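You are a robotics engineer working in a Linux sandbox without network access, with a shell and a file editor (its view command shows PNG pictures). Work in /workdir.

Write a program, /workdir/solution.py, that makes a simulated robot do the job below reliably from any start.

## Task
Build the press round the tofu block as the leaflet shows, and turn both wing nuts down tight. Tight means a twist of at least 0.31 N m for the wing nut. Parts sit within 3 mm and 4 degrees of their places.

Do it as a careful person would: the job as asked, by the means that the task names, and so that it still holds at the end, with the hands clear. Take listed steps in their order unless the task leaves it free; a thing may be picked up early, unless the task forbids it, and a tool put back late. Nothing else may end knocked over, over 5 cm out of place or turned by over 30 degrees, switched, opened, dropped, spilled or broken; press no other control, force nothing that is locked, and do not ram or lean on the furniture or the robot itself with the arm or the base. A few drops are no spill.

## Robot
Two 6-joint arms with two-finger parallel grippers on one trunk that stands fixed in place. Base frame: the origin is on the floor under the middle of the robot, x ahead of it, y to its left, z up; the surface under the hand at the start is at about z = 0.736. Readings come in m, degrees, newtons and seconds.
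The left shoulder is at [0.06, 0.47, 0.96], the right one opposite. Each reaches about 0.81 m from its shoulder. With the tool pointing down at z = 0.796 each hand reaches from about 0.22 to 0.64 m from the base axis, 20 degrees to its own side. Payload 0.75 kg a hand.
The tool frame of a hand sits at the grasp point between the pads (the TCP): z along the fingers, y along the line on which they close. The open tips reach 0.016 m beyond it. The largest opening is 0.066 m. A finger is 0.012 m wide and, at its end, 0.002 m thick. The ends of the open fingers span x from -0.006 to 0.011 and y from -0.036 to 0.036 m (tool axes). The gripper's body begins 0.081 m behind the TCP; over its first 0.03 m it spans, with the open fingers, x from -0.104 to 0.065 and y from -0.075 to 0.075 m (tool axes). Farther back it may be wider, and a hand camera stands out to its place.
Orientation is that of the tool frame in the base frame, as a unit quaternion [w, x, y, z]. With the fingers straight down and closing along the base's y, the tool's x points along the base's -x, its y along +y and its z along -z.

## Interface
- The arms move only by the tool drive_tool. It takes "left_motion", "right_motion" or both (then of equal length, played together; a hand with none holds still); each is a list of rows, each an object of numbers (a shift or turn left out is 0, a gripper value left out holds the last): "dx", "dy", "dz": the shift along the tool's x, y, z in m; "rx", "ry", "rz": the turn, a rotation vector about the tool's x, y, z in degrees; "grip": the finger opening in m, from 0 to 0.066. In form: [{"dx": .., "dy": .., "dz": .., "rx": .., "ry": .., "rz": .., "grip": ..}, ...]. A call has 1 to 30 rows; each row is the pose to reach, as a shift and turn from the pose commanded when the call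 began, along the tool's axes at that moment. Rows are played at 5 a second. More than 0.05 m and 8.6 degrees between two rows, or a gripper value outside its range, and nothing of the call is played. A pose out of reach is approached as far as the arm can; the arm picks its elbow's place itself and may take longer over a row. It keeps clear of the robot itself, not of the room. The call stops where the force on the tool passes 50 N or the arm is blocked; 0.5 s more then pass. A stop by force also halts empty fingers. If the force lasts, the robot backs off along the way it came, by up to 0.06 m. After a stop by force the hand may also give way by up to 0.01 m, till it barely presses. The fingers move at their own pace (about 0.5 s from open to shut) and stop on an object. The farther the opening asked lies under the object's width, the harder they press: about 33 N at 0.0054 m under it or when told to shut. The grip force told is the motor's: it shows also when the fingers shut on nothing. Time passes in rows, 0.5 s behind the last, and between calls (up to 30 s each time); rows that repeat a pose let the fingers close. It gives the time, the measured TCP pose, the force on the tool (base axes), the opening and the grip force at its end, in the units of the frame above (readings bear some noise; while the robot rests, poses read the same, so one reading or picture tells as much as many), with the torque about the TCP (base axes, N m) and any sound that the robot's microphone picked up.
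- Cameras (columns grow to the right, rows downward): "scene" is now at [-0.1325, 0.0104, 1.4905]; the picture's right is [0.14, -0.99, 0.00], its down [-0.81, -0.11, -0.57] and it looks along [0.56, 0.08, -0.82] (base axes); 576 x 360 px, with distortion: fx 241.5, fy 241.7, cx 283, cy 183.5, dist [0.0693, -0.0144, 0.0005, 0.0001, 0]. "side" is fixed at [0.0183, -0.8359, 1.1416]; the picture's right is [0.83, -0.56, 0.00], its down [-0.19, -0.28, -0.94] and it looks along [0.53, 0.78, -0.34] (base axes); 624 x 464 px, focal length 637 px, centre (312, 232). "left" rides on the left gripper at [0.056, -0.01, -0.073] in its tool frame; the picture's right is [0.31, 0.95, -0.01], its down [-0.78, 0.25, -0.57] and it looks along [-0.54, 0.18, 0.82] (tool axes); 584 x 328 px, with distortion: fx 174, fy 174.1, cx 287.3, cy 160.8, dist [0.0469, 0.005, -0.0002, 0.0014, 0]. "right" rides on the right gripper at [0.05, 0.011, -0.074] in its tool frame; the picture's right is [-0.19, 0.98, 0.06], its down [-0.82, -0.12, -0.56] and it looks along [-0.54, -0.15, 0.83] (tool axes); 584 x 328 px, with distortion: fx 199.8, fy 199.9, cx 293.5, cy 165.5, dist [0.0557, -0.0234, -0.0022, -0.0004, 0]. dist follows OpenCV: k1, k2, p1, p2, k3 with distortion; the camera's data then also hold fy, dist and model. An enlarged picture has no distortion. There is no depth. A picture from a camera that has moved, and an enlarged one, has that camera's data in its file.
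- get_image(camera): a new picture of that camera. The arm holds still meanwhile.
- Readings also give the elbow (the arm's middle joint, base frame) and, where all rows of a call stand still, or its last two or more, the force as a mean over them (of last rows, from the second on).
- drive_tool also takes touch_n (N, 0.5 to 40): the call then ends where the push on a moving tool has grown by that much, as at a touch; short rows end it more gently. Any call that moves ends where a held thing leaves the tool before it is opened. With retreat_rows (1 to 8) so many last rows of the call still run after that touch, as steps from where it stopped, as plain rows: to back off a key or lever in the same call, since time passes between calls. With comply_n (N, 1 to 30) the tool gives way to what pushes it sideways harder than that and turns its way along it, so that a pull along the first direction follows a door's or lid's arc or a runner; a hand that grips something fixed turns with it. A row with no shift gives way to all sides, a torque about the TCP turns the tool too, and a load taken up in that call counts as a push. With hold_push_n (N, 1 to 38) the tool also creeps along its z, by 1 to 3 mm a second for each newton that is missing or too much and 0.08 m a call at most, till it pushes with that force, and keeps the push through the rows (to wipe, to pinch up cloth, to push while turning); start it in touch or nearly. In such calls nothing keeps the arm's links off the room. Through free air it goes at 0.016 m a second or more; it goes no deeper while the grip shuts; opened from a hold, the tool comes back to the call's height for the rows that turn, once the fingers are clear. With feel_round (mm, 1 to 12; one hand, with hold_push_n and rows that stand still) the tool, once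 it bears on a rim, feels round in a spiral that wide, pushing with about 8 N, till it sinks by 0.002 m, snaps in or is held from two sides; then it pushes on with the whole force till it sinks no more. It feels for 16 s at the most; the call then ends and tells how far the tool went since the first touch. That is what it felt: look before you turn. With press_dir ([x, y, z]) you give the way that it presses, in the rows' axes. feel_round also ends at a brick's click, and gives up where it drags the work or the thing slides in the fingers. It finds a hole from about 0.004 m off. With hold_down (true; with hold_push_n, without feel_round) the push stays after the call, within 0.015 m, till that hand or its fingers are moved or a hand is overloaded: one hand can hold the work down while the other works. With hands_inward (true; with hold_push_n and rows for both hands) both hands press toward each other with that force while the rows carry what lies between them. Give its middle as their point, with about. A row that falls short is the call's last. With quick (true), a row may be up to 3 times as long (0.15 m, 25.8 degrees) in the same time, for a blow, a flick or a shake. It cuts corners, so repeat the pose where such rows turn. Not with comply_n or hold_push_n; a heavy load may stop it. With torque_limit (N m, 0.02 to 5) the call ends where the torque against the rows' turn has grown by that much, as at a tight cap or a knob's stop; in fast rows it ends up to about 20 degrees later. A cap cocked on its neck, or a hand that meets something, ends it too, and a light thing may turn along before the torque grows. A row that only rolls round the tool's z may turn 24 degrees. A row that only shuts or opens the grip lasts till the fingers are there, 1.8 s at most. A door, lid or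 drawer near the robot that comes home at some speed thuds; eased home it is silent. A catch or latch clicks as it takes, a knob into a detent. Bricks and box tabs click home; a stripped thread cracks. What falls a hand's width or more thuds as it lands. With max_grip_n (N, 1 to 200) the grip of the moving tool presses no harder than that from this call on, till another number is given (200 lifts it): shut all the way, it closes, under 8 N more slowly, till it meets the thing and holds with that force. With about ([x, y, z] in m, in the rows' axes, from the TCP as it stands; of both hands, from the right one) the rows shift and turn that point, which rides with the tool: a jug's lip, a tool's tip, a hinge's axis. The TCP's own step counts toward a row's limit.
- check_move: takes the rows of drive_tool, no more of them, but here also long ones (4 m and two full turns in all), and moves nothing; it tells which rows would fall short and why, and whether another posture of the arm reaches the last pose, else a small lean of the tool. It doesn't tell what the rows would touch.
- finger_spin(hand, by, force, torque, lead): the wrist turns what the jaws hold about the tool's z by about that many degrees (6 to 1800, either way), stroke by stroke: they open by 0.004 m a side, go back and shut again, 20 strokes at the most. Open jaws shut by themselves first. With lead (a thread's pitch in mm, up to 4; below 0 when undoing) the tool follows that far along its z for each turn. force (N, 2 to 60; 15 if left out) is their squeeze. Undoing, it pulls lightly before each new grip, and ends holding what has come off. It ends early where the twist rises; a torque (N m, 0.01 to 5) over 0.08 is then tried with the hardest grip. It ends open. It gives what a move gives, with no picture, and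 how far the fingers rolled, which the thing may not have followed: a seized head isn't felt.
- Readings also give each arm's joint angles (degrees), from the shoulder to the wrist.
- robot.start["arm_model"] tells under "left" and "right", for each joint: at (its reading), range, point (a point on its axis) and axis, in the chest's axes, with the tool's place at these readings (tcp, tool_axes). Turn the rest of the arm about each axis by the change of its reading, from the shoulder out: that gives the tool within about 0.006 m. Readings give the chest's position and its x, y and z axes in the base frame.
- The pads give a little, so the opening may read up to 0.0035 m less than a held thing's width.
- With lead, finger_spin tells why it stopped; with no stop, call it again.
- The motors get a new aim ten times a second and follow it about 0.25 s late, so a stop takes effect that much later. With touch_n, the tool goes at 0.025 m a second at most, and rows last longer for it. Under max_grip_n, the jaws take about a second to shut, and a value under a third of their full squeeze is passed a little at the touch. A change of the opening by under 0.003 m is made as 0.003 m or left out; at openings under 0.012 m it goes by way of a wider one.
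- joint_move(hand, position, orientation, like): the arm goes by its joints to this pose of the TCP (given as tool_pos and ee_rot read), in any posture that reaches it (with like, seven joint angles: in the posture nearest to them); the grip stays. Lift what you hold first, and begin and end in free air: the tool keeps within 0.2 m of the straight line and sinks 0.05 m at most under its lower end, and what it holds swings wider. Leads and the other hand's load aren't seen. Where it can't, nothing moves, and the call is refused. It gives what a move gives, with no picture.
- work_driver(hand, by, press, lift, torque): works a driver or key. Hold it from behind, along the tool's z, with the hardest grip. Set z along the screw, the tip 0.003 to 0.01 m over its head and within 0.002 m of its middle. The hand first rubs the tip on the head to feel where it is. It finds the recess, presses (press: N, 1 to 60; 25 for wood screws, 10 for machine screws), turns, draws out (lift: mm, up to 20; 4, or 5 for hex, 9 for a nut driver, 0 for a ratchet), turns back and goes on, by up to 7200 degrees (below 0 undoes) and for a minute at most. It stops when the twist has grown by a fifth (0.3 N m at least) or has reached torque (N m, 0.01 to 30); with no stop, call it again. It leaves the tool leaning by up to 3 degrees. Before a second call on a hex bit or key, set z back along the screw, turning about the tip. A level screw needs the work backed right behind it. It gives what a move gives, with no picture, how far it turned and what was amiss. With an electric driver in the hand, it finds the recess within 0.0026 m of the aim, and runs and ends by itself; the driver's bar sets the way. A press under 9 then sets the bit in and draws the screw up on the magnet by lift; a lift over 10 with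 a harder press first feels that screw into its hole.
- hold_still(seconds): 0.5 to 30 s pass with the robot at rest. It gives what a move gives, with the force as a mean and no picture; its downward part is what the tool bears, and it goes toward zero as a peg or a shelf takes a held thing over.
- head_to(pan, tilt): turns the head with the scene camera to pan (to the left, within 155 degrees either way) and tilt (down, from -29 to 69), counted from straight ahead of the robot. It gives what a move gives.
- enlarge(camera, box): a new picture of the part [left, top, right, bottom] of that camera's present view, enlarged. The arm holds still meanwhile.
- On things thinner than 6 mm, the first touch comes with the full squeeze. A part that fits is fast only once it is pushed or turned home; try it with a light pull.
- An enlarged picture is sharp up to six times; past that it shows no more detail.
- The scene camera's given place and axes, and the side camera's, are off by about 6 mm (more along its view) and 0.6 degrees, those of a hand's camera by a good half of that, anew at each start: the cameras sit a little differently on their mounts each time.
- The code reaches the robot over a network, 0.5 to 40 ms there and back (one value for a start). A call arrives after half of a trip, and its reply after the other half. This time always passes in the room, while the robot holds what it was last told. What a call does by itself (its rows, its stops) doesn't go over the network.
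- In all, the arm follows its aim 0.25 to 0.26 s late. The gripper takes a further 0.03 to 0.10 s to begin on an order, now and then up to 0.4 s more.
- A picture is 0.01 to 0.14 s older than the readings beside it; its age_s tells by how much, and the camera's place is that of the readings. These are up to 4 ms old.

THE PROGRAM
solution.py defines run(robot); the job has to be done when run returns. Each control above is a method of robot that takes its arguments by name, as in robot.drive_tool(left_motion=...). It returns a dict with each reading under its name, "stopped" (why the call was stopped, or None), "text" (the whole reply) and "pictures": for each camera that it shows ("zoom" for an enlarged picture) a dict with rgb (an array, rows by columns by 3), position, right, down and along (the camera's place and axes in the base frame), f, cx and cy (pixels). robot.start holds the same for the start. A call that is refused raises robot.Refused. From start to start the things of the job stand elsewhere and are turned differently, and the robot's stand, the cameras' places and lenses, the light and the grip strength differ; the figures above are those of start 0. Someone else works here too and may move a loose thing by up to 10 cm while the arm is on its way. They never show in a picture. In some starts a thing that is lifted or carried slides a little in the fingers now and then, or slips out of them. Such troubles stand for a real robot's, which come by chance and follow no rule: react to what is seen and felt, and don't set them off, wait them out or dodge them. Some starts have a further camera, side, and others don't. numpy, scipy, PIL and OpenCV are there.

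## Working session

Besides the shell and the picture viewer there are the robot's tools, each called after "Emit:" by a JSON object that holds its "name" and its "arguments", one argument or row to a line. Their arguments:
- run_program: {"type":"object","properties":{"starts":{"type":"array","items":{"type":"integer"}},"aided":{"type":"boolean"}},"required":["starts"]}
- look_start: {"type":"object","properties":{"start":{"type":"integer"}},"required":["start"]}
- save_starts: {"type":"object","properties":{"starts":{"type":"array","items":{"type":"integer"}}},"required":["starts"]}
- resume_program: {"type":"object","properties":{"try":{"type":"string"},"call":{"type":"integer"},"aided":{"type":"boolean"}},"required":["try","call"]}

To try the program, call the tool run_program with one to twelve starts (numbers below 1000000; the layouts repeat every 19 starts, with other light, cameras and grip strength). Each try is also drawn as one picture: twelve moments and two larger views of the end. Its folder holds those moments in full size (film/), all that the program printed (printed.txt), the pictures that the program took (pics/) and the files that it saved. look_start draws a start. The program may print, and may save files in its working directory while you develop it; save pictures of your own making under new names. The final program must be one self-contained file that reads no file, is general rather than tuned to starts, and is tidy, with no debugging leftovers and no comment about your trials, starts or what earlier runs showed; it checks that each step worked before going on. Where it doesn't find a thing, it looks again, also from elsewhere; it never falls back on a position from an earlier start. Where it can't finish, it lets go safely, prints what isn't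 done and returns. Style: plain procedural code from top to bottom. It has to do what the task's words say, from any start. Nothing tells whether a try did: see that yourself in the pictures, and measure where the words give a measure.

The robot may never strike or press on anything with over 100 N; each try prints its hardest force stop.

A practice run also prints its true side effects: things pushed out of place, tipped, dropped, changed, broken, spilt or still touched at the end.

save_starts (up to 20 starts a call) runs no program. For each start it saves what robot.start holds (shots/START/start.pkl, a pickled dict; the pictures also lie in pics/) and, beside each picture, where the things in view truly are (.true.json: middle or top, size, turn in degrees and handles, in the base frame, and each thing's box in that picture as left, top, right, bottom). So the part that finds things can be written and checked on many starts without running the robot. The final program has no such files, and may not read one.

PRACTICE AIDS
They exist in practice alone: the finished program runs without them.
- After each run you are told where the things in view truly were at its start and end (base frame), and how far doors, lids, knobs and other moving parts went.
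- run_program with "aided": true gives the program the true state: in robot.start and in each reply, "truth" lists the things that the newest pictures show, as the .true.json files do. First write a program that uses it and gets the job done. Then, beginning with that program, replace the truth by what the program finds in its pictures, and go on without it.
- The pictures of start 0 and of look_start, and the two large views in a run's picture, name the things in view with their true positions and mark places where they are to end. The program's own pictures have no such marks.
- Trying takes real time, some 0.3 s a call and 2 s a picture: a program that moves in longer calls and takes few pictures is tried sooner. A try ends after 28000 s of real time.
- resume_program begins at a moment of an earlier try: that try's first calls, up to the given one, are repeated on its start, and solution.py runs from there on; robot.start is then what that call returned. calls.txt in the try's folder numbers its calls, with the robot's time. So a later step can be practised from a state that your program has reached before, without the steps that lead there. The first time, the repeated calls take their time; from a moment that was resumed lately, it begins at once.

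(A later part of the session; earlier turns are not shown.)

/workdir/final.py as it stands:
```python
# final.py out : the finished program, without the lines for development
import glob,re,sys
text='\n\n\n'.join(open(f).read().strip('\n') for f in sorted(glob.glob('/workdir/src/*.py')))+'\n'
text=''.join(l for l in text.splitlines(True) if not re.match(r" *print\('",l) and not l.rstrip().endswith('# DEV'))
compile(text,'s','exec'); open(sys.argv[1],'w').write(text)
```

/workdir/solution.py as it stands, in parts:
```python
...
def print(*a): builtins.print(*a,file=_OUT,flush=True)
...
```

Emit:
{"name": "run_program", "arguments": {
  "starts": [271,175,6,236],
  "aided": true
}}

```text
start 271: the program ran to its end; ended at 564 s after 295 calls; force stops 0; side effects: none; picture: runs/063_start271/film.png
truly, at the start (base frame, m): press base middle [0.457, -0.027, 0.807], turned -102.0 degrees; tofu block middle [0.629, -0.054, 0.761], turned 79.0 degrees; narrow side board middle [0.449, 0.251, 0.748], turned -90.0 degrees; narrow side board middle [0.5, 0.235, 0.748], turned -97.0 degrees; wide end board middle [0.418, -0.238, 0.758], turned 8.0 degrees; wide end board middle [0.562, -0.21, 0.758], turned 35.0 degrees; wide side board middle [0.564, 0.235, 0.758], turned -93.0 degrees; wide side board middle [0.617, 0.264, 0.758], turned -96.0 degrees; narrow end board middle [0.62, -0.274, 0.748], turned 52.0 degrees; narrow end board middle [0.435, -0.309, 0.748], turned -41.0 degrees; pressing plate middle [0.719, -0.206, 0.755], turned -66.0 degrees; cross bar middle [0.676, 0.197, 0.747], turned -92.0 degrees; press collar middle [0.629, 0.376, 0.742], turned -103.0 degrees; press collar middle [0.526, 0.378, 0.742], turned -56.0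 degrees; wing nut middle [0.55, -0.43, 0.748], turned -32.0 degrees; wing nut middle [0.763, -0.367, 0.748], turned -60.0 degrees
truly, at the end (base frame, m): press base middle [0.356, -0.034, 0.807], turned -92.0 degrees; tofu block middle [0.629, -0.054, 0.761], turned 79.0 degrees; narrow side board middle [0.449, 0.251, 0.748], turned -90.0 degrees; narrow side board middle [0.5, 0.235, 0.748], turned -97.0 degrees; wide end board middle [0.418, -0.238, 0.758], turned 8.0 degrees; wide end board middle [0.562, -0.21, 0.758], turned 35.0 degrees; wide side board middle [0.564, 0.235, 0.758], turned -93.0 degrees; wide side board middle [0.617, 0.264, 0.758], turned -96.0 degrees; narrow end board middle [0.62, -0.274, 0.748], turned 52.0 degrees; narrow end board middle [0.435, -0.309, 0.748], turned -41.0 degrees; pressing plate middle [0.719, -0.206, 0.755], turned -66.0 degrees; cross bar middle [0.676, 0.197, 0.747], turned -92.0 degrees; press collar middle [0.66, 0.381, 0.742], turned -105.0 degrees; press collar middle [0.526, 0.378, 0.742], turned -56.0 degrees; wing nut middle [0.667, -0.524, 0.748], turned -54.0 degrees; wing nut middle [0.763, -0.367, 0.748], turned -60.0 degrees
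n n1 h0 J2 59; n n1 h2 J2 57; c n1 h0 J2 52; n n1 h0 J2 59; n n1 h2 J2 59; c n1 h0 J2 54; n n1 h0 J2 55; real 637

start 175: the program ran to its end; ended at 550 s after 250 calls; force stops 0; side effects: none; picture: runs/063_start175/film.png
truly, at the start (base frame, m): press base middle [0.491, -0.061, 0.813], turned -93.0 degrees; tofu block middle [0.642, -0.031, 0.765], turned 88.0 degrees; narrow side board middle [0.466, 0.24, 0.751], turned -112.0 degrees; narrow side board middle [0.513, 0.21, 0.751], turned -95.0 degrees; wide end board middle [0.564, -0.236, 0.761], turned 4.0 degrees; wide end board middle [0.568, -0.28, 0.761], turned 6.0 degrees; wide side board middle [0.568, 0.262, 0.761], turned -84.0 degrees; wide side board middle [0.631, 0.193, 0.761], turned -78.0 degrees; narrow end board middle [0.552, -0.323, 0.751], turned -2.0 degrees; narrow end board middle [0.489, -0.383, 0.751], turned -48.0 degrees; pressing plate middle [0.737, -0.262, 0.758], turned -89.0 degrees; cross bar middle [0.687, 0.246, 0.75], turned -89.0 degrees; press collar middle [0.643, 0.395, 0.745], turned -65.0 degrees; press collar middle [0.485, 0.42, 0.745], turned -80.0 degrees; wing nut middle [0.57, -0.411, 0.751], turned -38.0 degrees; wing nut middle [0.671, -0.285, 0.751], turned -39.0 degrees
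truly, at the end (base frame, m): press base middle [0.352, -0.031, 0.813], turned -89.0 degrees; tofu block middle [0.642, -0.031, 0.765], turned 88.0 degrees; narrow side board middle [0.466, 0.24, 0.751], turned -112.0 degrees; narrow side board middle [0.513, 0.21, 0.751], turned -95.0 degrees; wide end board middle [0.564, -0.236, 0.761], turned 4.0 degrees; wide end board middle [0.568, -0.28, 0.761], turned 6.0 degrees; wide side board middle [0.568, 0.262, 0.761], turned -84.0 degrees; wide side board middle [0.631, 0.193, 0.761], turned -78.0 degrees; narrow end board middle [0.552, -0.323, 0.751], turned -2.0 degrees; narrow end board middle [0.489, -0.383, 0.751], turned -48.0 degrees; pressing plate middle [0.737, -0.262, 0.758], turned -89.0 degrees; cross bar middle [0.687, 0.246, 0.75], turned -89.0 degrees; press collar middle [0.658, 0.556, 0.745], turned -46.0 degrees; press collar middle [0.485, 0.42, 0.745], turned -80.0 degrees; wing nut middle [0.57, -0.411, 0.751], turned -38.0 degrees; wing nut middle [0.662, -0.344, 0.751], turned -35.0 degrees
n n1 h0 J2 53; n n1 h0 J2 56; c n1 h0 J2 53; n n1 h0 J2 61; n n1 h0 J2 54; real 671

start 6: the program ran to its end; ended at 525 s after 265 calls; force stops 0; side effects: none; picture: runs/063_start6/film.png
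truly, at the start (base frame, m): press base middle [0.492, -0.068, 0.813], turned -80.0 degrees; tofu block middle [0.644, -0.077, 0.768], turned 92.0 degrees; narrow side board middle [0.442, 0.191, 0.754], turned -94.0 degrees; narrow side board middle [0.483, 0.218, 0.754], turned -99.0 degrees; wide end board middle [0.514, -0.218, 0.764], turned 3.0 degrees; wide end board middle [0.474, -0.263, 0.764], turned -23.0 degrees; wide side board middle [0.57, 0.241, 0.764], turned -98.0 degrees; wide side board middle [0.63, 0.201, 0.764], turned -87.0 degrees; narrow end board middle [0.511, -0.34, 0.754], turned -13.0 degrees; narrow end board middle [0.5, -0.404, 0.754], turned -3.0 degrees; pressing plate middle [0.638, -0.274, 0.761], turned -71.0 degrees; cross bar middle [0.699, 0.21, 0.753], turned -80.0 degrees; press collar middle [0.499, 0.366, 0.749], turned -82.0 degrees; press collar middle [0.57, 0.376, 0.749], turned -82.0 degrees; wing nut middle [0.647, -0.468, 0.754], turned -97.0 degrees; wing nut middle [0.575, -0.435, 0.754], turned -98.0 degrees
truly, at the end (base frame, m): press base middle [0.35, -0.036, 0.813], turned -89.0 degrees; tofu block middle [0.644, -0.077, 0.768], turned 92.0 degrees; narrow side board middle [0.442, 0.191, 0.754], turned -94.0 degrees; narrow side board middle [0.483, 0.218, 0.754], turned -99.0 degrees; wide end board middle [0.514, -0.218, 0.764], turned 3.0 degrees; wide end board middle [0.474, -0.263, 0.764], turned -23.0 degrees; wide side board middle [0.57, 0.241, 0.764], turned -98.0 degrees; wide side board middle [0.63, 0.201, 0.764], turned -87.0 degrees; narrow end board middle [0.511, -0.34, 0.754], turned -13.0 degrees; narrow end board middle [0.5, -0.404, 0.754], turned -3.0 degrees; pressing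 plate middle [0.638, -0.274, 0.761], turned -71.0 degrees; cross bar middle [0.699, 0.21, 0.753], turned -80.0 degrees; press collar middle [0.499, 0.366, 0.749], turned -82.0 degrees; press collar middle [0.671, 0.361, 0.749], turned -65.0 degrees; wing nut middle [0.589, -0.162, 0.754], turned -80.0 degrees; wing nut middle [0.661, -0.564, 0.754], turned -117.0 degrees
n n1 h0 J2 52; n n1 h0 J2 52; c n1 h0 J2 56; n n2 h0 J2 62; n n1 h0 J2 52; c n1 h0 J2 52; real 629

start 236: the program ran to its end; ended at 595 s after 310 calls; force stops 0; side effects: none; picture: runs/063_start236/film.png
truly, at the start (base frame, m): press base middle [0.545, -0.009, 0.8], turned -105.0 degrees; tofu block middle [0.671, -0.089, 0.755], turned -92.0 degrees; narrow side board middle [0.426, 0.132, 0.741], turned -86.0 degrees; narrow side board middle [0.527, 0.234, 0.741], turned -97.0 degrees; wide end board middle [0.505, -0.188, 0.751], turned 21.0 degrees; wide end board middle [0.496, -0.27, 0.751], turned 41.0 degrees; wide side board middle [0.581, 0.231, 0.751], turned -101.0 degrees; wide side board middle [0.636, 0.224, 0.751], turned -90.0 degrees; narrow end board middle [0.509, -0.355, 0.741], turned -15.0 degrees; narrow end board middle [0.551, -0.439, 0.741], turned -6.0 degrees; pressing plate middle [0.676, -0.277, 0.748], turned -48.0 degrees; cross bar middle [0.702, 0.211, 0.74], turned -84.0 degrees; press collar middle [0.571, 0.357, 0.736], turned -44.0 degrees; press collar middle [0.524, 0.392, 0.736], turned -72.0 degrees; wing nut middle [0.727, -0.431, 0.741], turned -76.0 degrees; wing nut middle [0.655, -0.441, 0.741], turned -82.0 degrees
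truly, at the end (base frame, m): press base middle [0.351, -0.033, 0.8], turned -92.0 degrees; tofu block middle [0.671, -0.089, 0.755], turned -92.0 degrees; narrow side board middle [0.379, 0.209, 0.741], turned -101.0 degrees; narrow side board middle [0.527, 0.234, 0.741], turned -97.0 degrees; wide end board middle [0.505, -0.188, 0.751], turned 21.0 degrees; wide end board middle [0.496, -0.27, 0.751], turned 41.0 degrees; wide side board middle [0.581, 0.231, 0.751], turned -101.0 degrees; wide side board middle [0.636, 0.224, 0.751], turned -90.0 degrees; narrow end board middle [0.509, -0.355, 0.741], turned -15.0 degrees; narrow end board middle [0.551, -0.439, 0.741], turned -6.0 degrees; pressing plate middle [0.676, -0.277, 0.748], turned -48.0 degrees; cross bar middle [0.702, 0.211, 0.74], turned -84.0 degrees; press collar middle [0.654, 0.358, 0.736], turned -44.0 degrees; press collar middle [0.524, 0.392, 0.736], turned -72.0 degrees; wing nut middle [0.648, -0.542, 0.741], turned -115.0 degrees; wing nut middle [0.601, -0.068, 0.741], turned -62.0 degrees
n n1 h0 J2 49; n n1 h0 J2 51; c n1 h0 J2 57; n n1 h0 J2 62; n n1 h0 J2 48; c n1 h0 J2 54; n n1 h0 J2 50; real 675
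```

```bash
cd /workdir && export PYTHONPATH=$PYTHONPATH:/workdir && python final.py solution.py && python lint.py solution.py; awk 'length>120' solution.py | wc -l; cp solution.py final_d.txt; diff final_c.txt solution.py
```

```text
0
2052c2052,2053
< def set_down(cell, arm, spot):
---
> def carry_over(cell, arm, spot):
>     """Brings the load over the spot. Tells whether the arm, as it is seen there, reaches down to it."""
2054a2056,2060
>     return np.isfinite(reach_costs(arm, spot @ inverse(arm["hold"])))
> 
> 
> def set_down(cell, arm, spot):
>     """Lowers the load and lets go. If it stops high it is sent on once more, since a joint may only have stuck."""
2057c2063,2064
<     sink(cell, arm, goal, ends, 0)
---
>     if sink(cell, arm, goal, ends, 0) > 3 * MM:
>         sink(cell, arm, goal, ends, 0)
2078a2086
>     """Leaves the load near that pose. Where the arm proves too short for the spot, it picks another."""
2080c2088,2091
<     spot, stands = free_spot(cell, arm, near)
---
>     for _ in range(3):
>         spot, stands = free_spot(cell, arm, near)
>         if carry_over(cell, arm, spot):
>             break
```

Emit:
{"name": "run_program", "arguments": {
  "starts": [271,280,281,282,283,284,285,286,287,288,289,290]
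}}

```text
start 271: the program ran to its end; ended at 2417 s after 1614 calls; force stops 0; side effects: none; picture: runs/064_start271/film.png
truly, at the start (base frame, m): press base middle [0.457, -0.027, 0.807], turned -102.0 degrees; tofu block middle [0.629, -0.054, 0.761], turned 79.0 degrees; narrow side board middle [0.449, 0.251, 0.748], turned -90.0 degrees; narrow side board middle [0.5, 0.235, 0.748], turned -97.0 degrees; wide end board middle [0.418, -0.238, 0.758], turned 8.0 degrees; wide end board middle [0.562, -0.21, 0.758], turned 35.0 degrees; wide side board middle [0.564, 0.235, 0.758], turned -93.0 degrees; wide side board middle [0.617, 0.264, 0.758], turned -96.0 degrees; narrow end board middle [0.62, -0.274, 0.748], turned 52.0 degrees; narrow end board middle [0.435, -0.309, 0.748], turned -41.0 degrees; pressing plate middle [0.719, -0.206, 0.755], turned -66.0 degrees; cross bar middle [0.676, 0.197, 0.747], turned -92.0 degrees; press collar middle [0.629, 0.376, 0.742], turned -103.0 degrees; press collar middle [0.526, 0.378, 0.742], turned -56.0 degrees; wing nut middle [0.55, -0.43, 0.748], turned -32.0 degrees; wing nut middle [0.763, -0.367, 0.748], turned -60.0 degrees
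truly, at the end (base frame, m): press base middle [0.357, -0.031, 0.807], turned -92.0 degrees; tofu block middle [0.356, -0.032, 0.783], turned 88.0 degrees; narrow side board middle [0.321, -0.029, 0.77], turned 88.0 degrees; narrow side board middle [0.392, -0.032, 0.77], turned -92.0 degrees; wide end board middle [0.359, 0.037, 0.78], turned -2.0 degrees; wide end board middle [0.354, -0.098, 0.78], turned 178.0 degrees; wide side board middle [0.321, -0.029, 0.8], turned -92.0 degrees; wide side board middle [0.391, -0.031, 0.8], turned -92.0 degrees; narrow end board middle [0.353, -0.099, 0.81], turned -2.0 degrees; narrow end board middle [0.359, 0.038, 0.81], turned 178.0 degrees; pressing plate middle [0.356, -0.03, 0.819], turned -93.0 degrees; cross bar middle [0.356, -0.032, 0.846], turned -92.0 degrees; press collar middle [0.353, -0.135, 0.86], turned 151.0 degrees; press collar middle [0.36, 0.073, 0.86], turned -108.0 degrees; wing nut middle [0.353, -0.135, 0.875], turned 30.0 degrees; wing nut middle [0.361, 0.073, 0.875], turned 120.0 degrees
Trouble: stopped in row 9 (left hand): the held thing left the tool; the commanded pose is now the measured one.
Trouble: stopped in row 21 (left hand): the held thing left the tool; the commanded pose is now the measured one.
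The press is built and both nuts are tight.

start 280: the program ran to its end; ended at 2436 s after 1623 calls; force stops 0; side effects: none; picture: runs/064_start280/film.png
truly, at the start (base frame, m): press base middle [0.503, -0.085, 0.809], turned -89.0 degrees; tofu block middle [0.658, -0.088, 0.761], turned 99.0 degrees; narrow side board middle [0.466, 0.182, 0.747], turned -103.0 degrees; narrow side board middle [0.509, 0.193, 0.747], turned -104.0 degrees; wide end board middle [0.532, -0.276, 0.757], turned -20.0 degrees; wide end board middle [0.47, -0.309, 0.757], turned 5.0 degrees; wide side board middle [0.579, 0.168, 0.757], turned -82.0 degrees; wide side board middle [0.627, 0.13, 0.757], turned -87.0 degrees; narrow end board middle [0.439, -0.354, 0.747], turned -13.0 degrees; narrow end board middle [0.439, -0.437, 0.747], turned -1.0 degrees; pressing plate middle [0.663, -0.263, 0.754], turned -67.0 degrees; cross bar middle [0.691, 0.197, 0.746], turned -92.0 degrees; press collar middle [0.546, 0.327, 0.741], turned -69.0 degrees; press collar middle [0.646, 0.322, 0.741], turned -122.0 degrees; wing nut middle [0.545, -0.476, 0.747], turned -14.0 degrees; wing nut middle [0.691, -0.433, 0.747], turned -57.0 degrees
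truly, at the end (base frame, m): press base middle [0.355, -0.037, 0.809], turned -94.0 degrees; tofu block middle [0.355, -0.038, 0.784], turned 85.0 degrees; narrow side board middle [0.318, -0.034, 0.77], turned 86.0 degrees; narrow side board middle [0.392, -0.04, 0.77], turned 86.0 degrees; wide end board middle [0.35, -0.108, 0.78], turned -4.0 degrees; wide end board middle [0.36, 0.033, 0.78], turned 176.0 degrees; wide side board middle [0.318, -0.035, 0.801], turned -94.0 degrees; wide side board middle [0.392, -0.04, 0.801], turned -94.0 degrees; narrow end board middle [0.36, 0.033, 0.812], turned -4.0 degrees; narrow end board middle [0.35, -0.108, 0.812], turned -4.0 degrees; pressing plate middle [0.356, -0.036, 0.822], turned -95.0 degrees; cross bar middle [0.355, -0.036, 0.849], turned -94.0 degrees; press collar middle [0.363, 0.071, 0.863], turned 99.0 degrees; press collar middle [0.347, -0.145, 0.865], turned 104.0 degrees; wing nut middle [0.347, -0.145, 0.881], turned 126.0 degrees; wing nut middle [0.364, 0.071, 0.879], turned 56.0 degrees
Trouble: stopped in row 9 (right hand): the held thing left the tool; the commanded pose is now the measured one.
Trouble: the narrow side has been moved.
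Trouble: stopped in row 9 (left hand): the held thing left the tool; the commanded pose is now the measured one.
The press is built and both nuts are tight.

start 281: the program ran to its end; ended at 2177 s after 1453 calls; force stops 0; side effects: none; picture: runs/064_start281/film.png
truly, at the start (base frame, m): press base middle [0.479, -0.062, 0.801], turned -94.0 degrees; tofu block middle [0.68, -0.123, 0.76], turned 95.0 degrees; narrow side board middle [0.438, 0.196, 0.747], turned -115.0 degrees; narrow side board middle [0.498, 0.249, 0.747], turned -86.0 degrees; wide end board middle [0.502, -0.238, 0.756], turned 21.0 degrees; wide end board middle [0.503, -0.289, 0.756], turned -1.0 degrees; wide side board middle [0.566, 0.225, 0.756], turned -87.0 degrees; wide side board middle [0.636, 0.138, 0.756], turned -98.0 degrees; narrow end board middle [0.582, -0.365, 0.747], turned -3.0 degrees; narrow end board middle [0.589, -0.434, 0.747], turned -17.0 degrees; pressing plate middle [0.617, -0.245, 0.753], turned -67.0 degrees; cross bar middle [0.678, 0.102, 0.746], turned -104.0 degrees; press collar middle [0.653, 0.259, 0.742], turned -126.0 degrees; press collar middle [0.536, 0.358, 0.742], turned -131.0 degrees; wing nut middle [0.457, -0.452, 0.747], turned -88.0 degrees; wing nut middle [0.517, -0.453, 0.747], turned -89.0 degrees
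truly, at the end (base frame, m): press base middle [0.348, -0.021, 0.801], turned -94.0 degrees; tofu block middle [0.349, -0.02, 0.78], turned -94.0 degrees; narrow side board middle [0.381, -0.022, 0.767], turned -93.0 degrees; narrow side board middle [0.316, -0.019, 0.767], turned -93.0 degrees; wide end board middle [0.345, -0.082, 0.776], turned 177.0 degrees; wide end board middle [0.352, 0.042, 0.776], turned 177.0 degrees; wide side board middle [0.316, -0.019, 0.795], turned 87.0 degrees; wide side board middle [0.381, -0.022, 0.795], turned -93.0 degrees; narrow end board middle [0.352, 0.041, 0.804], turned -3.0 degrees; narrow end board middle [0.345, -0.082, 0.804], turned 177.0 degrees; pressing plate middle [0.348, -0.02, 0.814], turned 86.0 degrees; cross bar middle [0.348, -0.02, 0.838], turned -93.0 degrees; press collar middle [0.342, -0.116, 0.851], turned -130.0 degrees; press collar middle [0.354, 0.074, 0.851], turned -87.0 degrees; wing nut middle [0.342, -0.116, 0.865], turned 52.0 degrees; wing nut middle [0.354, 0.074, 0.865], turned 122.0 degrees
The press is built and both nuts are tight.

start 282: the program ran to its end; ended at 2323 s after 1601 calls; force stops 0; side effects: none; picture: runs/064_start282/film.png
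truly, at the start (base frame, m): press base middle [0.524, -0.008, 0.813], turned -100.0 degrees; tofu block middle [0.669, -0.25, 0.767], turned -80.0 degrees; narrow side board middle [0.371, 0.094, 0.753], turned -110.0 degrees; narrow side board middle [0.487, 0.238, 0.753], turned -82.0 degrees; wide end board middle [0.48, -0.213, 0.763], turned 20.0 degrees; wide end board middle [0.439, -0.283, 0.763], turned 13.0 degrees; wide side board middle [0.569, 0.233, 0.763], turned -99.0 degrees; wide side board middle [0.628, 0.222, 0.763], turned -94.0 degrees; narrow end board middle [0.514, -0.345, 0.753], turned -11.0 degrees; narrow end board middle [0.436, -0.4, 0.753], turned 7.0 degrees; pressing plate middle [0.656, -0.036, 0.76], turned 85.0 degrees; cross bar middle [0.711, 0.218, 0.752], turned -92.0 degrees; press collar middle [0.434, 0.365, 0.748], turned -94.0 degrees; press collar middle [0.472, 0.407, 0.748], turned -83.0 degrees; wing nut middle [0.532, -0.486, 0.753], turned -84.0 degrees; wing nut middle [0.747, -0.406, 0.753], turned -39.0 degrees
truly, at the end (base frame, m): press base middle [0.35, -0.034, 0.813], turned -93.0 degrees; tofu block middle [0.349, -0.034, 0.79], turned -93.0 degrees; narrow side board middle [0.315, -0.032, 0.776], turned 87.0 degrees; narrow side board middle [0.386, -0.035, 0.776], turned -93.0 degrees; wide end board middle [0.347, -0.102, 0.786], turned -2.0 degrees; wide end board middle [0.354, 0.034, 0.786], turned -2.0 degrees; wide side board middle [0.315, -0.033, 0.806], turned -93.0 degrees; wide side board middle [0.386, -0.035, 0.806], turned -93.0 degrees; narrow end board middle [0.354, 0.034, 0.816], turned -2.0 degrees; narrow end board middle [0.347, -0.102, 0.816], turned -2.0 degrees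; pressing plate middle [0.349, -0.034, 0.827], turned 87.0 degrees; cross bar middle [0.35, -0.032, 0.854], turned -93.0 degrees; press collar middle [0.345, -0.139, 0.868], turned 114.0 degrees; press collar middle [0.355, 0.071, 0.868], turned -51.0 degrees; wing nut middle [0.345, -0.138, 0.883], turned 6.0 degrees; wing nut middle [0.355, 0.071, 0.883], turned 178.0 degrees
Trouble: stopped in row 9 (right hand): the held thing left the tool; the commanded pose is now the measured one.
Trouble: stopped in row 6 (right hand): the held thing left the tool; the commanded pose is now the measured one.
The press is built and both nuts are tight.

start 283: the program ran to its end; ended at 2062 s after 1395 calls; force stops 0; side effects: none; picture: runs/064_start283/film.png
truly, at the start (base frame, m): press base middle [0.475, 0.032, 0.8], turned -85.0 degrees; tofu block middle [0.651, 0.041, 0.756], turned -67.0 degrees; narrow side board middle [0.291, 0.254, 0.742], turned -112.0 degrees; narrow side board middle [0.409, 0.34, 0.742], turned -76.0 degrees; wide end board middle [0.486, -0.129, 0.752], turned -8.0 degrees; wide end board middle [0.506, -0.17, 0.752], turned -10.0 degrees; wide side board middle [0.536, 0.285, 0.752], turned -84.0 degrees; wide side board middle [0.571, 0.301, 0.752], turned -87.0 degrees; narrow end board middle [0.52, -0.231, 0.742], turned 2.0 degrees; narrow end board middle [0.46, -0.299, 0.742], turned 19.0 degrees; pressing plate middle [0.687, -0.12, 0.749], turned -110.0 degrees; cross bar middle [0.638, 0.287, 0.741], turned -92.0 degrees; press collar middle [0.475, 0.412, 0.737], turned -40.0 degrees; press collar middle [0.573, 0.5, 0.737], turned -73.0 degrees; wing nut middle [0.49, -0.358, 0.742],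 turned -72.0 degrees; wing nut middle [0.726, -0.326, 0.742], turned -87.0 degrees
truly, at the end (base frame, m): press base middle [0.346, -0.013, 0.8], turned -102.0 degrees; tofu block middle [0.344, -0.013, 0.777], turned -102.0 degrees; narrow side board middle [0.312, -0.006, 0.764], turned 78.0 degrees; narrow side board middle [0.38, -0.02, 0.764], turned -102.0 degrees; wide end board middle [0.36, 0.052, 0.774], turned 168.0 degrees; wide end board middle [0.332, -0.078, 0.774], turned -12.0 degrees; wide side board middle [0.312, -0.006, 0.794], turned -102.0 degrees; wide side board middle [0.38, -0.02, 0.794], turned -102.0 degrees; narrow end board middle [0.36, 0.052, 0.803], turned -12.0 degrees; narrow end board middle [0.332, -0.078, 0.803], turned -12.0 degrees; pressing plate middle [0.346, -0.014, 0.812], turned -103.0 degrees; cross bar middle [0.345, -0.013, 0.838], turned -102.0 degrees; press collar middle [0.366, 0.087, 0.852], turned -108.0 degrees; press collar middle [0.324, -0.114, 0.852], turned -92.0 degrees; wing nut middle [0.324, -0.114, 0.867], turned 152.0 degrees; wing nut middle [0.367, 0.087, 0.867], turned -10.0 degrees
Trouble: the nut is not where it was.
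The press is built and both nuts are tight.

start 284: the program ran to its end; ended at 2033 s after 1356 calls; force stops 0; side effects: none; picture: runs/064_start284/film.png
truly, at the start (base frame, m): press base middle [0.504, -0.075, 0.811], turned -98.0 degrees; tofu block middle [0.644, -0.12, 0.766], turned -99.0 degrees; narrow side board middle [0.449, 0.214, 0.752], turned -58.0 degrees; narrow side board middle [0.52, 0.191, 0.752], turned -76.0 degrees; wide end board middle [0.473, -0.25, 0.762], turned -14.0 degrees; wide end board middle [0.463, -0.305, 0.762], turned 14.0 degrees; wide side board middle [0.584, 0.208, 0.762], turned -89.0 degrees; wide side board middle [0.622, 0.135, 0.762], turned -92.0 degrees; narrow end board middle [0.434, -0.36, 0.752], turned -14.0 degrees; narrow end board middle [0.53, -0.434, 0.752], turned 3.0 degrees; pressing plate middle [0.634, -0.306, 0.759], turned -88.0 degrees; cross bar middle [0.669, 0.189, 0.751], turned -86.0 degrees; press collar middle [0.455, 0.341, 0.747], turned -78.0 degrees; press collar middle [0.586, 0.333, 0.747], turned -130.0 degrees; wing nut middle [0.594, -0.477, 0.752], turned -77.0 degrees; wing nut middle [0.691, -0.466, 0.752], turned -23.0 degrees
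truly, at the end (base frame, m): press base middle [0.354, -0.032, 0.811], turned -89.0 degrees; tofu block middle [0.355, -0.033, 0.788], turned -89.0 degrees; narrow side board middle [0.319, -0.033, 0.774], turned -89.0 degrees; narrow side board middle [0.389, -0.033, 0.774], turned -89.0 degrees; wide end board middle [0.355, -0.1, 0.784], turned -179.0 degrees; wide end board middle [0.353, 0.034, 0.784], turned -179.0 degrees; wide side board middle [0.319, -0.033, 0.804], turned -89.0 degrees; wide side board middle [0.389, -0.033, 0.804], turned -89.0 degrees; narrow end board middle [0.354, 0.035, 0.814], turned -179.0 degrees; narrow end board middle [0.355, -0.1, 0.814], turned 1.0 degrees; pressing plate middle [0.355, -0.033, 0.825], turned -89.0 degrees; cross bar middle [0.356, -0.033, 0.851], turned -89.0 degrees; press collar middle [0.356, -0.136, 0.865], turned 162.0 degrees; press collar middle [0.354, 0.07, 0.865], turned -127.0 degrees; wing nut middle [0.356, -0.135, 0.88], turned 1.0 degrees; wing nut middle [0.353, 0.071, 0.88], turned 134.0 degrees
Trouble: the bar has been moved.
The press is built and both nuts are tight.

start 285: the program ran to its end; ended at 2594 s after 1733 calls; force stops 0; side effects: none; picture: runs/064_start285/film.png
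truly, at the start (base frame, m): press base middle [0.459, -0.061, 0.808], turned -88.0 degrees; tofu block middle [0.627, -0.06, 0.761], turned 99.0 degrees; narrow side board middle [0.411, 0.181, 0.747], turned -97.0 degrees; narrow side board middle [0.48, 0.213, 0.747], turned -110.0 degrees; wide end board middle [0.433, -0.247, 0.757], turned 7.0 degrees; wide end board middle [0.39, -0.29, 0.757], turned -25.0 degrees; wide side board middle [0.57, 0.168, 0.757], turned -94.0 degrees; wide side board middle [0.616, 0.169, 0.757], turned -90.0 degrees; narrow end board middle [0.426, -0.342, 0.747], turned 5.0 degrees; narrow end board middle [0.474, -0.399, 0.747], turned -6.0 degrees; pressing plate middle [0.624, -0.236, 0.754], turned -63.0 degrees; cross bar middle [0.69, 0.232, 0.746], turned -107.0 degrees; press collar middle [0.517, 0.362, 0.742], turned -59.0 degrees; press collar middle [0.544, 0.313, 0.742], turned -84.0 degrees; wing nut middle [0.487, -0.465, 0.747], turned -88.0 degrees; wing nut middle [0.627, -0.422, 0.747], turned -55.0 degrees
truly, at the end (base frame, m): press base middle [0.352, -0.031, 0.808], turned -99.0 degrees; tofu block middle [0.351, -0.03, 0.783], turned 81.0 degrees; narrow side board middle [0.317, -0.025, 0.769], turned 81.0 degrees; narrow side board middle [0.388, -0.036, 0.769], turned -99.0 degrees; wide end board middle [0.363, 0.037, 0.78], turned -9.0 degrees; wide end board middle [0.342, -0.099, 0.78], turned -9.0 degrees; wide side board middle [0.316, -0.025, 0.8], turned -99.0 degrees; wide side board middle [0.388, -0.036, 0.8], turned -99.0 degrees; narrow end board middle [0.342, -0.099, 0.811], turned -9.0 degrees; narrow end board middle [0.363, 0.038, 0.811], turned -9.0 degrees; pressing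 plate middle [0.352, -0.029, 0.82], turned -99.0 degrees; cross bar middle [0.352, -0.03, 0.847], turned -99.0 degrees; press collar middle [0.336, -0.136, 0.861], turned -39.0 degrees; press collar middle [0.368, 0.074, 0.861], turned -166.0 degrees; wing nut middle [0.336, -0.136, 0.877], turned 137.0 degrees; wing nut middle [0.368, 0.074, 0.877], turned -15.0 degrees
Trouble: the narrow side is not where it was.
Trouble: stopped in row 6 (right hand): the held thing left the tool; the commanded pose is now the measured one.
Trouble: the wide side sits badly in the fingers.
Trouble: stopped in row 5 (left hand): the held thing left the tool; the commanded pose is now the measured one.
The press is built and both nuts are tight.

start 286: the program ran to its end; ended at 2465 s after 1598 calls; force stops 0; side effects: none; picture: runs/064_start286/film.png
truly, at the start (base frame, m): press base middle [0.482, -0.063, 0.823], turned -101.0 degrees; tofu block middle [0.67, -0.082, 0.774], turned 102.0 degrees; narrow side board middle [0.451, 0.187, 0.759], turned -87.0 degrees; narrow side board middle [0.527, 0.252, 0.759], turned -100.0 degrees; wide end board middle [0.526, -0.24, 0.77], turned 2.0 degrees; wide end board middle [0.466, -0.296, 0.77], turned -13.0 degrees; wide side board middle [0.583, 0.189, 0.77], turned -97.0 degrees; wide side board middle [0.638, 0.149, 0.77], turned -90.0 degrees; narrow end board middle [0.516, -0.34, 0.759], turned 10.0 degrees; narrow end board middle [0.614, -0.387, 0.759], turned -6.0 degrees; pressing plate middle [0.646, -0.292, 0.766], turned -105.0 degrees; cross bar middle [0.721, 0.155, 0.758], turned -95.0 degrees; press collar middle [0.642, 0.281, 0.753], turned -95.0 degrees; press collar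 middle [0.728, 0.327, 0.753], turned -49.0 degrees; wing nut middle [0.702, -0.362, 0.759], turned -64.0 degrees; wing nut middle [0.614, -0.439, 0.759], turned -96.0 degrees
truly, at the end (base frame, m): press base middle [0.343, -0.037, 0.823], turned -91.0 degrees; tofu block middle [0.344, -0.038, 0.798], turned 90.0 degrees; narrow side board middle [0.306, -0.037, 0.783], turned -91.0 degrees; narrow side board middle [0.381, -0.039, 0.783], turned -91.0 degrees; wide end board middle [0.343, -0.11, 0.793], turned -1.0 degrees; wide end board middle [0.345, 0.035, 0.793], turned 179.0 degrees; wide side board middle [0.382, -0.038, 0.815], turned -91.0 degrees; wide side board middle [0.306, -0.037, 0.815], turned -91.0 degrees; narrow end board middle [0.343, -0.11, 0.826], turned -1.0 degrees; narrow end board middle [0.345, 0.035, 0.826], turned -1.0 degrees; pressing plate middle [0.344, -0.039, 0.838], turned -91.0 degrees; cross bar middle [0.344, -0.038, 0.866], turned -91.0 degrees; press collar middle [0.345, 0.074, 0.881], turned -47.0 degrees; press collar middle [0.341, -0.149, 0.881], turned -42.0 degrees; wing nut middle [0.345, 0.074, 0.897], turned -29.0 degrees; wing nut middle [0.34, -0.148, 0.897], turned 0.0 degrees
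Trouble: the dish has been moved.
Trouble: the narrow side sits badly in the fingers.
Trouble: the narrow side is not where it was.
Trouble: the collar sits badly in the fingers.
The press is built and both nuts are tight.

start 287: the program ran to its end; ended at 2266 s after 1513 calls; force stops 0; side effects: none; picture: runs/064_start287/film.png
truly, at the start (base frame, m): press base middle [0.456, -0.023, 0.799], turned -90.0 degrees; tofu block middle [0.61, -0.089, 0.756], turned 83.0 degrees; narrow side board middle [0.397, 0.241, 0.743], turned -80.0 degrees; narrow side board middle [0.499, 0.255, 0.743], turned -100.0 degrees; wide end board middle [0.379, -0.238, 0.752], turned -19.0 degrees; wide end board middle [0.491, -0.262, 0.752], turned 12.0 degrees; wide side board middle [0.57, 0.228, 0.752], turned -77.0 degrees; wide side board middle [0.633, 0.193, 0.752], turned -93.0 degrees; narrow end board middle [0.497, -0.348, 0.743], turned -9.0 degrees; narrow end board middle [0.37, -0.39, 0.743], turned 21.0 degrees; pressing plate middle [0.618, -0.271, 0.749], turned -92.0 degrees; cross bar middle [0.667, 0.14, 0.742], turned -96.0 degrees; press collar middle [0.486, 0.398, 0.738], turned -73.0 degrees; press collar middle [0.675, 0.36, 0.738], turned -86.0 degrees; wing nut middle [0.47, -0.447, 0.743], turned -65.0 degrees; wing nut middle [0.753, -0.348, 0.743], turned -31.0 degrees
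truly, at the end (base frame, m): press base middle [0.349, -0.032, 0.799], turned -92.0 degrees; tofu block middle [0.349, -0.032, 0.777], turned 88.0 degrees; narrow side board middle [0.382, -0.033, 0.764], turned 88.0 degrees; narrow side board middle [0.315, -0.031, 0.764], turned -92.0 degrees; wide end board middle [0.347, -0.097, 0.773], turned -2.0 degrees; wide end board middle [0.351, 0.032, 0.773], turned 178.0 degrees; wide side board middle [0.315, -0.031, 0.793], turned -92.0 degrees; wide side board middle [0.383, -0.033, 0.793], turned -92.0 degrees; narrow end board middle [0.351, 0.032, 0.802], turned -2.0 degrees; narrow end board middle [0.347, -0.097, 0.802], turned -2.0 degrees; pressing plate middle [0.35, -0.031, 0.813], turned -92.0 degrees; cross bar middle [0.349, -0.031, 0.838], turned -92.0 degrees; press collar middle [0.352, 0.068, 0.851], turned 20.0 degrees; press collar middle [0.347, -0.13, 0.851], turned -160.0 degrees; wing nut middle [0.346, -0.131, 0.866], turned -115.0 degrees; wing nut middle [0.352, 0.067, 0.866], turned -124.0 degrees
Trouble: the fingers missed the nut.
The press is built and both nuts are tight.

start 288: the program ran to its end; ended at 2162 s after 1477 calls; force stops 0; side effects: none; picture: runs/064_start288/film.png
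truly, at the start (base frame, m): press base middle [0.497, 0.027, 0.818], turned -94.0 degrees; tofu block middle [0.661, 0.044, 0.772], turned -98.0 degrees; narrow side board middle [0.38, 0.29, 0.758], turned -133.0 degrees; narrow side board middle [0.496, 0.261, 0.758], turned -65.0 degrees; wide end board middle [0.472, -0.18, 0.768], turned 16.0 degrees; wide end board middle [0.542, -0.22, 0.768], turned 3.0 degrees; wide side board middle [0.551, 0.288, 0.768], turned -78.0 degrees; wide side board middle [0.598, 0.251, 0.768], turned -86.0 degrees; narrow end board middle [0.521, -0.27, 0.758], turned 18.0 degrees; narrow end board middle [0.445, -0.324, 0.758], turned -7.0 degrees; pressing plate middle [0.708, -0.195, 0.765], turned -100.0 degrees; cross bar middle [0.687, 0.328, 0.757], turned -98.0 degrees; press collar middle [0.531, 0.491, 0.753], turned -78.0 degrees; press collar middle [0.447, 0.453, 0.753], turned -108.0 degrees; wing nut middle [0.562, -0.353, 0.758], turned -30.0 degrees; wing nut middle [0.69, -0.345, 0.758], turned -39.0 degrees
truly, at the end (base frame, m): press base middle [0.356, -0.031, 0.818], turned -91.0 degrees; tofu block middle [0.356, -0.031, 0.795], turned -91.0 degrees; narrow side board middle [0.321, -0.031, 0.78], turned -91.0 degrees; narrow side board middle [0.393, -0.032, 0.78], turned -91.0 degrees; wide end board middle [0.356, -0.1, 0.791], turned 179.0 degrees; wide end board middle [0.359, 0.038, 0.791], turned -1.0 degrees; wide side board middle [0.321, -0.03, 0.811], turned -91.0 degrees; wide side board middle [0.393, -0.032, 0.811], turned -91.0 degrees; narrow end board middle [0.358, 0.038, 0.821], turned -2.0 degrees; narrow end board middle [0.356, -0.1, 0.821], turned -1.0 degrees; pressing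 plate middle [0.358, -0.031, 0.833], turned -91.0 degrees; cross bar middle [0.357, -0.032, 0.859], turned -91.0 degrees; press collar middle [0.355, -0.137, 0.874], turned 101.0 degrees; press collar middle [0.359, 0.074, 0.874], turned -25.0 degrees; wing nut middle [0.354, -0.137, 0.889], turned -146.0 degrees; wing nut middle [0.359, 0.075, 0.889], turned -131.0 degrees
The press is built and both nuts are tight.

start 289: the program ran to its end; ended at 2167 s after 1421 calls; force stops 0; side effects: none; picture: runs/064_start289/film.png
truly, at the start (base frame, m): press base middle [0.491, -0.061, 0.813], turned -93.0 degrees; tofu block middle [0.642, -0.031, 0.765], turned 88.0 degrees; narrow side board middle [0.466, 0.24, 0.751], turned -112.0 degrees; narrow side board middle [0.513, 0.21, 0.751], turned -95.0 degrees; wide end board middle [0.564, -0.236, 0.761], turned 4.0 degrees; wide end board middle [0.568, -0.28, 0.761], turned 6.0 degrees; wide side board middle [0.568, 0.262, 0.761], turned -84.0 degrees; wide side board middle [0.631, 0.193, 0.761], turned -78.0 degrees; narrow end board middle [0.552, -0.323, 0.751], turned -2.0 degrees; narrow end board middle [0.489, -0.383, 0.751], turned -48.0 degrees; pressing plate middle [0.737, -0.262, 0.758], turned -89.0 degrees; cross bar middle [0.687, 0.246, 0.75], turned -89.0 degrees; press collar middle [0.643, 0.395, 0.745], turned -65.0 degrees; press collar middle [0.485, 0.42, 0.745], turned -80.0 degrees; wing nut middle [0.57, -0.411, 0.751], turned -38.0 degrees; wing nut middle [0.671, -0.285, 0.751], turned -39.0 degrees
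truly, at the end (base frame, m): press base middle [0.346, -0.02, 0.813], turned -91.0 degrees; tofu block middle [0.345, -0.021, 0.789], turned 89.0 degrees; narrow side board middle [0.309, -0.02, 0.774], turned 89.0 degrees; narrow side board middle [0.383, -0.02, 0.774], turned 89.0 degrees; wide end board middle [0.345, -0.09, 0.784], turned 180.0 degrees; wide end board middle [0.347, 0.051, 0.784], turned 0.0 degrees; wide side board middle [0.309, -0.02, 0.805], turned -91.0 degrees; wide side board middle [0.383, -0.02, 0.805], turned -91.0 degrees; narrow end board middle [0.347, 0.051, 0.816], turned -1.0 degrees; narrow end board middle [0.345, -0.091, 0.816], turned 0.0 degrees; pressing plate middle [0.347, -0.02, 0.828], turned -91.0 degrees; cross bar middle [0.347, -0.019, 0.855], turned -91.0 degrees; press collar middle [0.344, -0.129, 0.87], turned -35.0 degrees; press collar middle [0.347, 0.088, 0.87], turned -59.0 degrees; wing nut middle [0.345, -0.129, 0.885], turned -137.0 degrees; wing nut middle [0.347, 0.089, 0.885], turned 48.0 degrees
Trouble: the narrow side is not where it was.
The press is built and both nuts are tight.

start 290: the program ran to its end; ended at 2142 s after 1408 calls; force stops 0; side effects: none; picture: runs/064_start290/film.png
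truly, at the start (base frame, m): press base middle [0.457, -0.027, 0.807], turned -102.0 degrees; tofu block middle [0.629, -0.054, 0.761], turned 79.0 degrees; narrow side board middle [0.449, 0.251, 0.748], turned -90.0 degrees; narrow side board middle [0.5, 0.235, 0.748], turned -97.0 degrees; wide end board middle [0.418, -0.238, 0.758], turned 8.0 degrees; wide end board middle [0.562, -0.21, 0.758], turned 35.0 degrees; wide side board middle [0.564, 0.235, 0.758], turned -93.0 degrees; wide side board middle [0.617, 0.264, 0.758], turned -96.0 degrees; narrow end board middle [0.62, -0.274, 0.748], turned 52.0 degrees; narrow end board middle [0.435, -0.309, 0.748], turned -41.0 degrees; pressing plate middle [0.719, -0.206, 0.755], turned -66.0 degrees; cross bar middle [0.676, 0.197, 0.747], turned -92.0 degrees; press collar middle [0.629, 0.376, 0.742], turned -103.0 degrees; press collar middle [0.526, 0.378, 0.742], turned -56.0 degrees; wing nut middle [0.55, -0.43, 0.748], turned -32.0 degrees; wing nut middle [0.763, -0.367, 0.748], turned -60.0 degrees
truly, at the end (base frame, m): press base middle [0.355, -0.031, 0.807], turned -95.0 degrees; tofu block middle [0.355, -0.03, 0.784], turned 85.0 degrees; narrow side board middle [0.39, -0.035, 0.77], turned 85.0 degrees; narrow side board middle [0.32, -0.028, 0.77], turned -95.0 degrees; wide end board middle [0.361, 0.036, 0.78], turned -5.0 degrees; wide end board middle [0.349, -0.099, 0.78], turned 175.0 degrees; wide side board middle [0.32, -0.028, 0.8], turned -95.0 degrees; wide side board middle [0.39, -0.035, 0.8], turned -95.0 degrees; narrow end board middle [0.349, -0.099, 0.81], turned 175.0 degrees; narrow end board middle [0.361, 0.036, 0.81], turned 175.0 degrees; pressing plate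 middle [0.356, -0.033, 0.821], turned 85.0 degrees; cross bar middle [0.355, -0.032, 0.848], turned -95.0 degrees; press collar middle [0.347, -0.135, 0.862], turned -110.0 degrees; press collar middle [0.364, 0.072, 0.862], turned -66.0 degrees; wing nut middle [0.346, -0.135, 0.877], turned 81.0 degrees; wing nut middle [0.364, 0.073, 0.877], turned 58.0 degrees
Trouble: the plate is not where it was.
The press is built and both nuts are tight.
```

```bash
cd /workdir && export PYTHONPATH=$PYTHONPATH:/workdir; cat fz.py; ls runs/064_start280 runs/064_start280/film; python -c "
from PIL import Image; print(Image.open('runs/064_start280/film.png').size)"; python fz.py '064*' 2>&1 | tail -14; grep -n -A14 '^STEPS' solution.py
```

```text
# fz.py glob : final true offsets (base axes) of tofu, plate, bar + nut heights
import sys,re,numpy as np,pickle,glob
from dev import loadlog
for run in sorted(glob.glob('runs/'+sys.argv[1])):
    try:
        LL=loadlog(run); size=pickle.load(open(glob.glob(run+'/cell*')[0],'rb'))['size']*1e3
        z=lambda t:(t['foot_top_z'][0]+t['foot_top_z'][1]+t['centre'][2])/3*1e3
        T=[r['truth'] for n,k,r in LL if n=='get_image' and k.get('camera')=='scene' and r.get('truth')][-1]
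        b=[t for t in T if t['name']=='press base'][0]; z0=z(b)-69*size; o=[]
        for name,mid in (('tofu block',46),('pressing plate',83),('cross bar',109),('wing nut',137.9)):
            for t in T:
                if t['name']==name:
                    d=(np.array(t['centre'][:2])-b['centre'][:2])*1e3
                    o.append(('%s(%2.0f %2.0f %4.1f)'%(name[0],d[1],-d[0],z(t)-z0-mid*size)) if mid<120 else '%4.1f'%(z(t)-z0-mid*size))
        print(run[5:].replace('_start','/').ljust(8),*o)
    except Exception as e: print(run,repr(e)[:40])
runs/064_start280:
calls.txt
film
film.png
pics
printed.txt
solution.py

runs/064_start280/film:
00_0s.png
01_78s.png
02_148s.png
03_230s.png
04_364s.png
05_570s.png
06_893s.png
07_1161s.png
08_1437s.png
09_1680s.png
10_2066s.png
11_2436s.png
(1280, 1000)
runs/064_start271 FileNotFoundError(2, 'No such file or di
runs/064_start280 FileNotFoundError(2, 'No such file or di
runs/064_start281 FileNotFoundError(2, 'No such file or di
runs/064_start282 FileNotFoundError(2, 'No such file or di
runs/064_start283 FileNotFoundError(2, 'No such file or di
runs/064_start284 FileNotFoundError(2, 'No such file or di
runs/064_start285 FileNotFoundError(2, 'No such file or di
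runs/064_start286 FileNotFoundError(2, 'No such file or di
runs/064_start287 FileNotFoundError(2, 'No such file or di
runs/064_start288 FileNotFoundError(2, 'No such file or di
runs/064_start289 FileNotFoundError(2, 'No such file or di
runs/064_start290 FileNotFoundError(2, 'No such file or di
2204:STEPS = {"tofu": ([(0, 0, BED, 0)], 0, ()),
2205-         "narrow side": ([(0, y, DECK, 0) for y in (0.35 - SIDE_Y, SIDE_Y - 0.35)], 0, ()),
2206-         "wide end": ([(x, 0, DECK, 90) for x in (-END_X, END_X)], 20, ("narrow side",)),
2207-         "wide side": ([(0, y, DECK + 20, 0) for y in (-SIDE_Y, SIDE_Y)], 20, ("wide end",)),
2208-         "narrow end": ([(x, 0, DECK + 40, 90) for x in (-END_X, END_X)], 20, ("wide side",)),
2209-         "plate": ([(0, 0, BED + TOFU, 0)], 18, ("wide side", "narrow end")),
2210-         "bar": ([(0, 0, BED + TOFU + PLATE, 0)], 40, ()),
2211-         "collar": ([(x, 0, BED + TOFU + PLATE + BAR, 0) for x in (-ROD_X, ROD_X)], 22, ()),
2212-         "nut": ([(x, 0, BED + TOFU + PLATE + BAR + COLLAR, 90) for x in (-ROD_X, ROD_X)], 12, ())}
2213-TOLERANCES = {"tofu": 1.6 * MM, "narrow side": 1.3 * MM, "wide end": 2 * MM, "plate": 1.5 * MM}
2214-
2215-
2216-def free_places(cell, kind):
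2217-    return [place for place in STEPS[kind][0] if all(part["place"] != place for part in cell["built"])]
2218-
```

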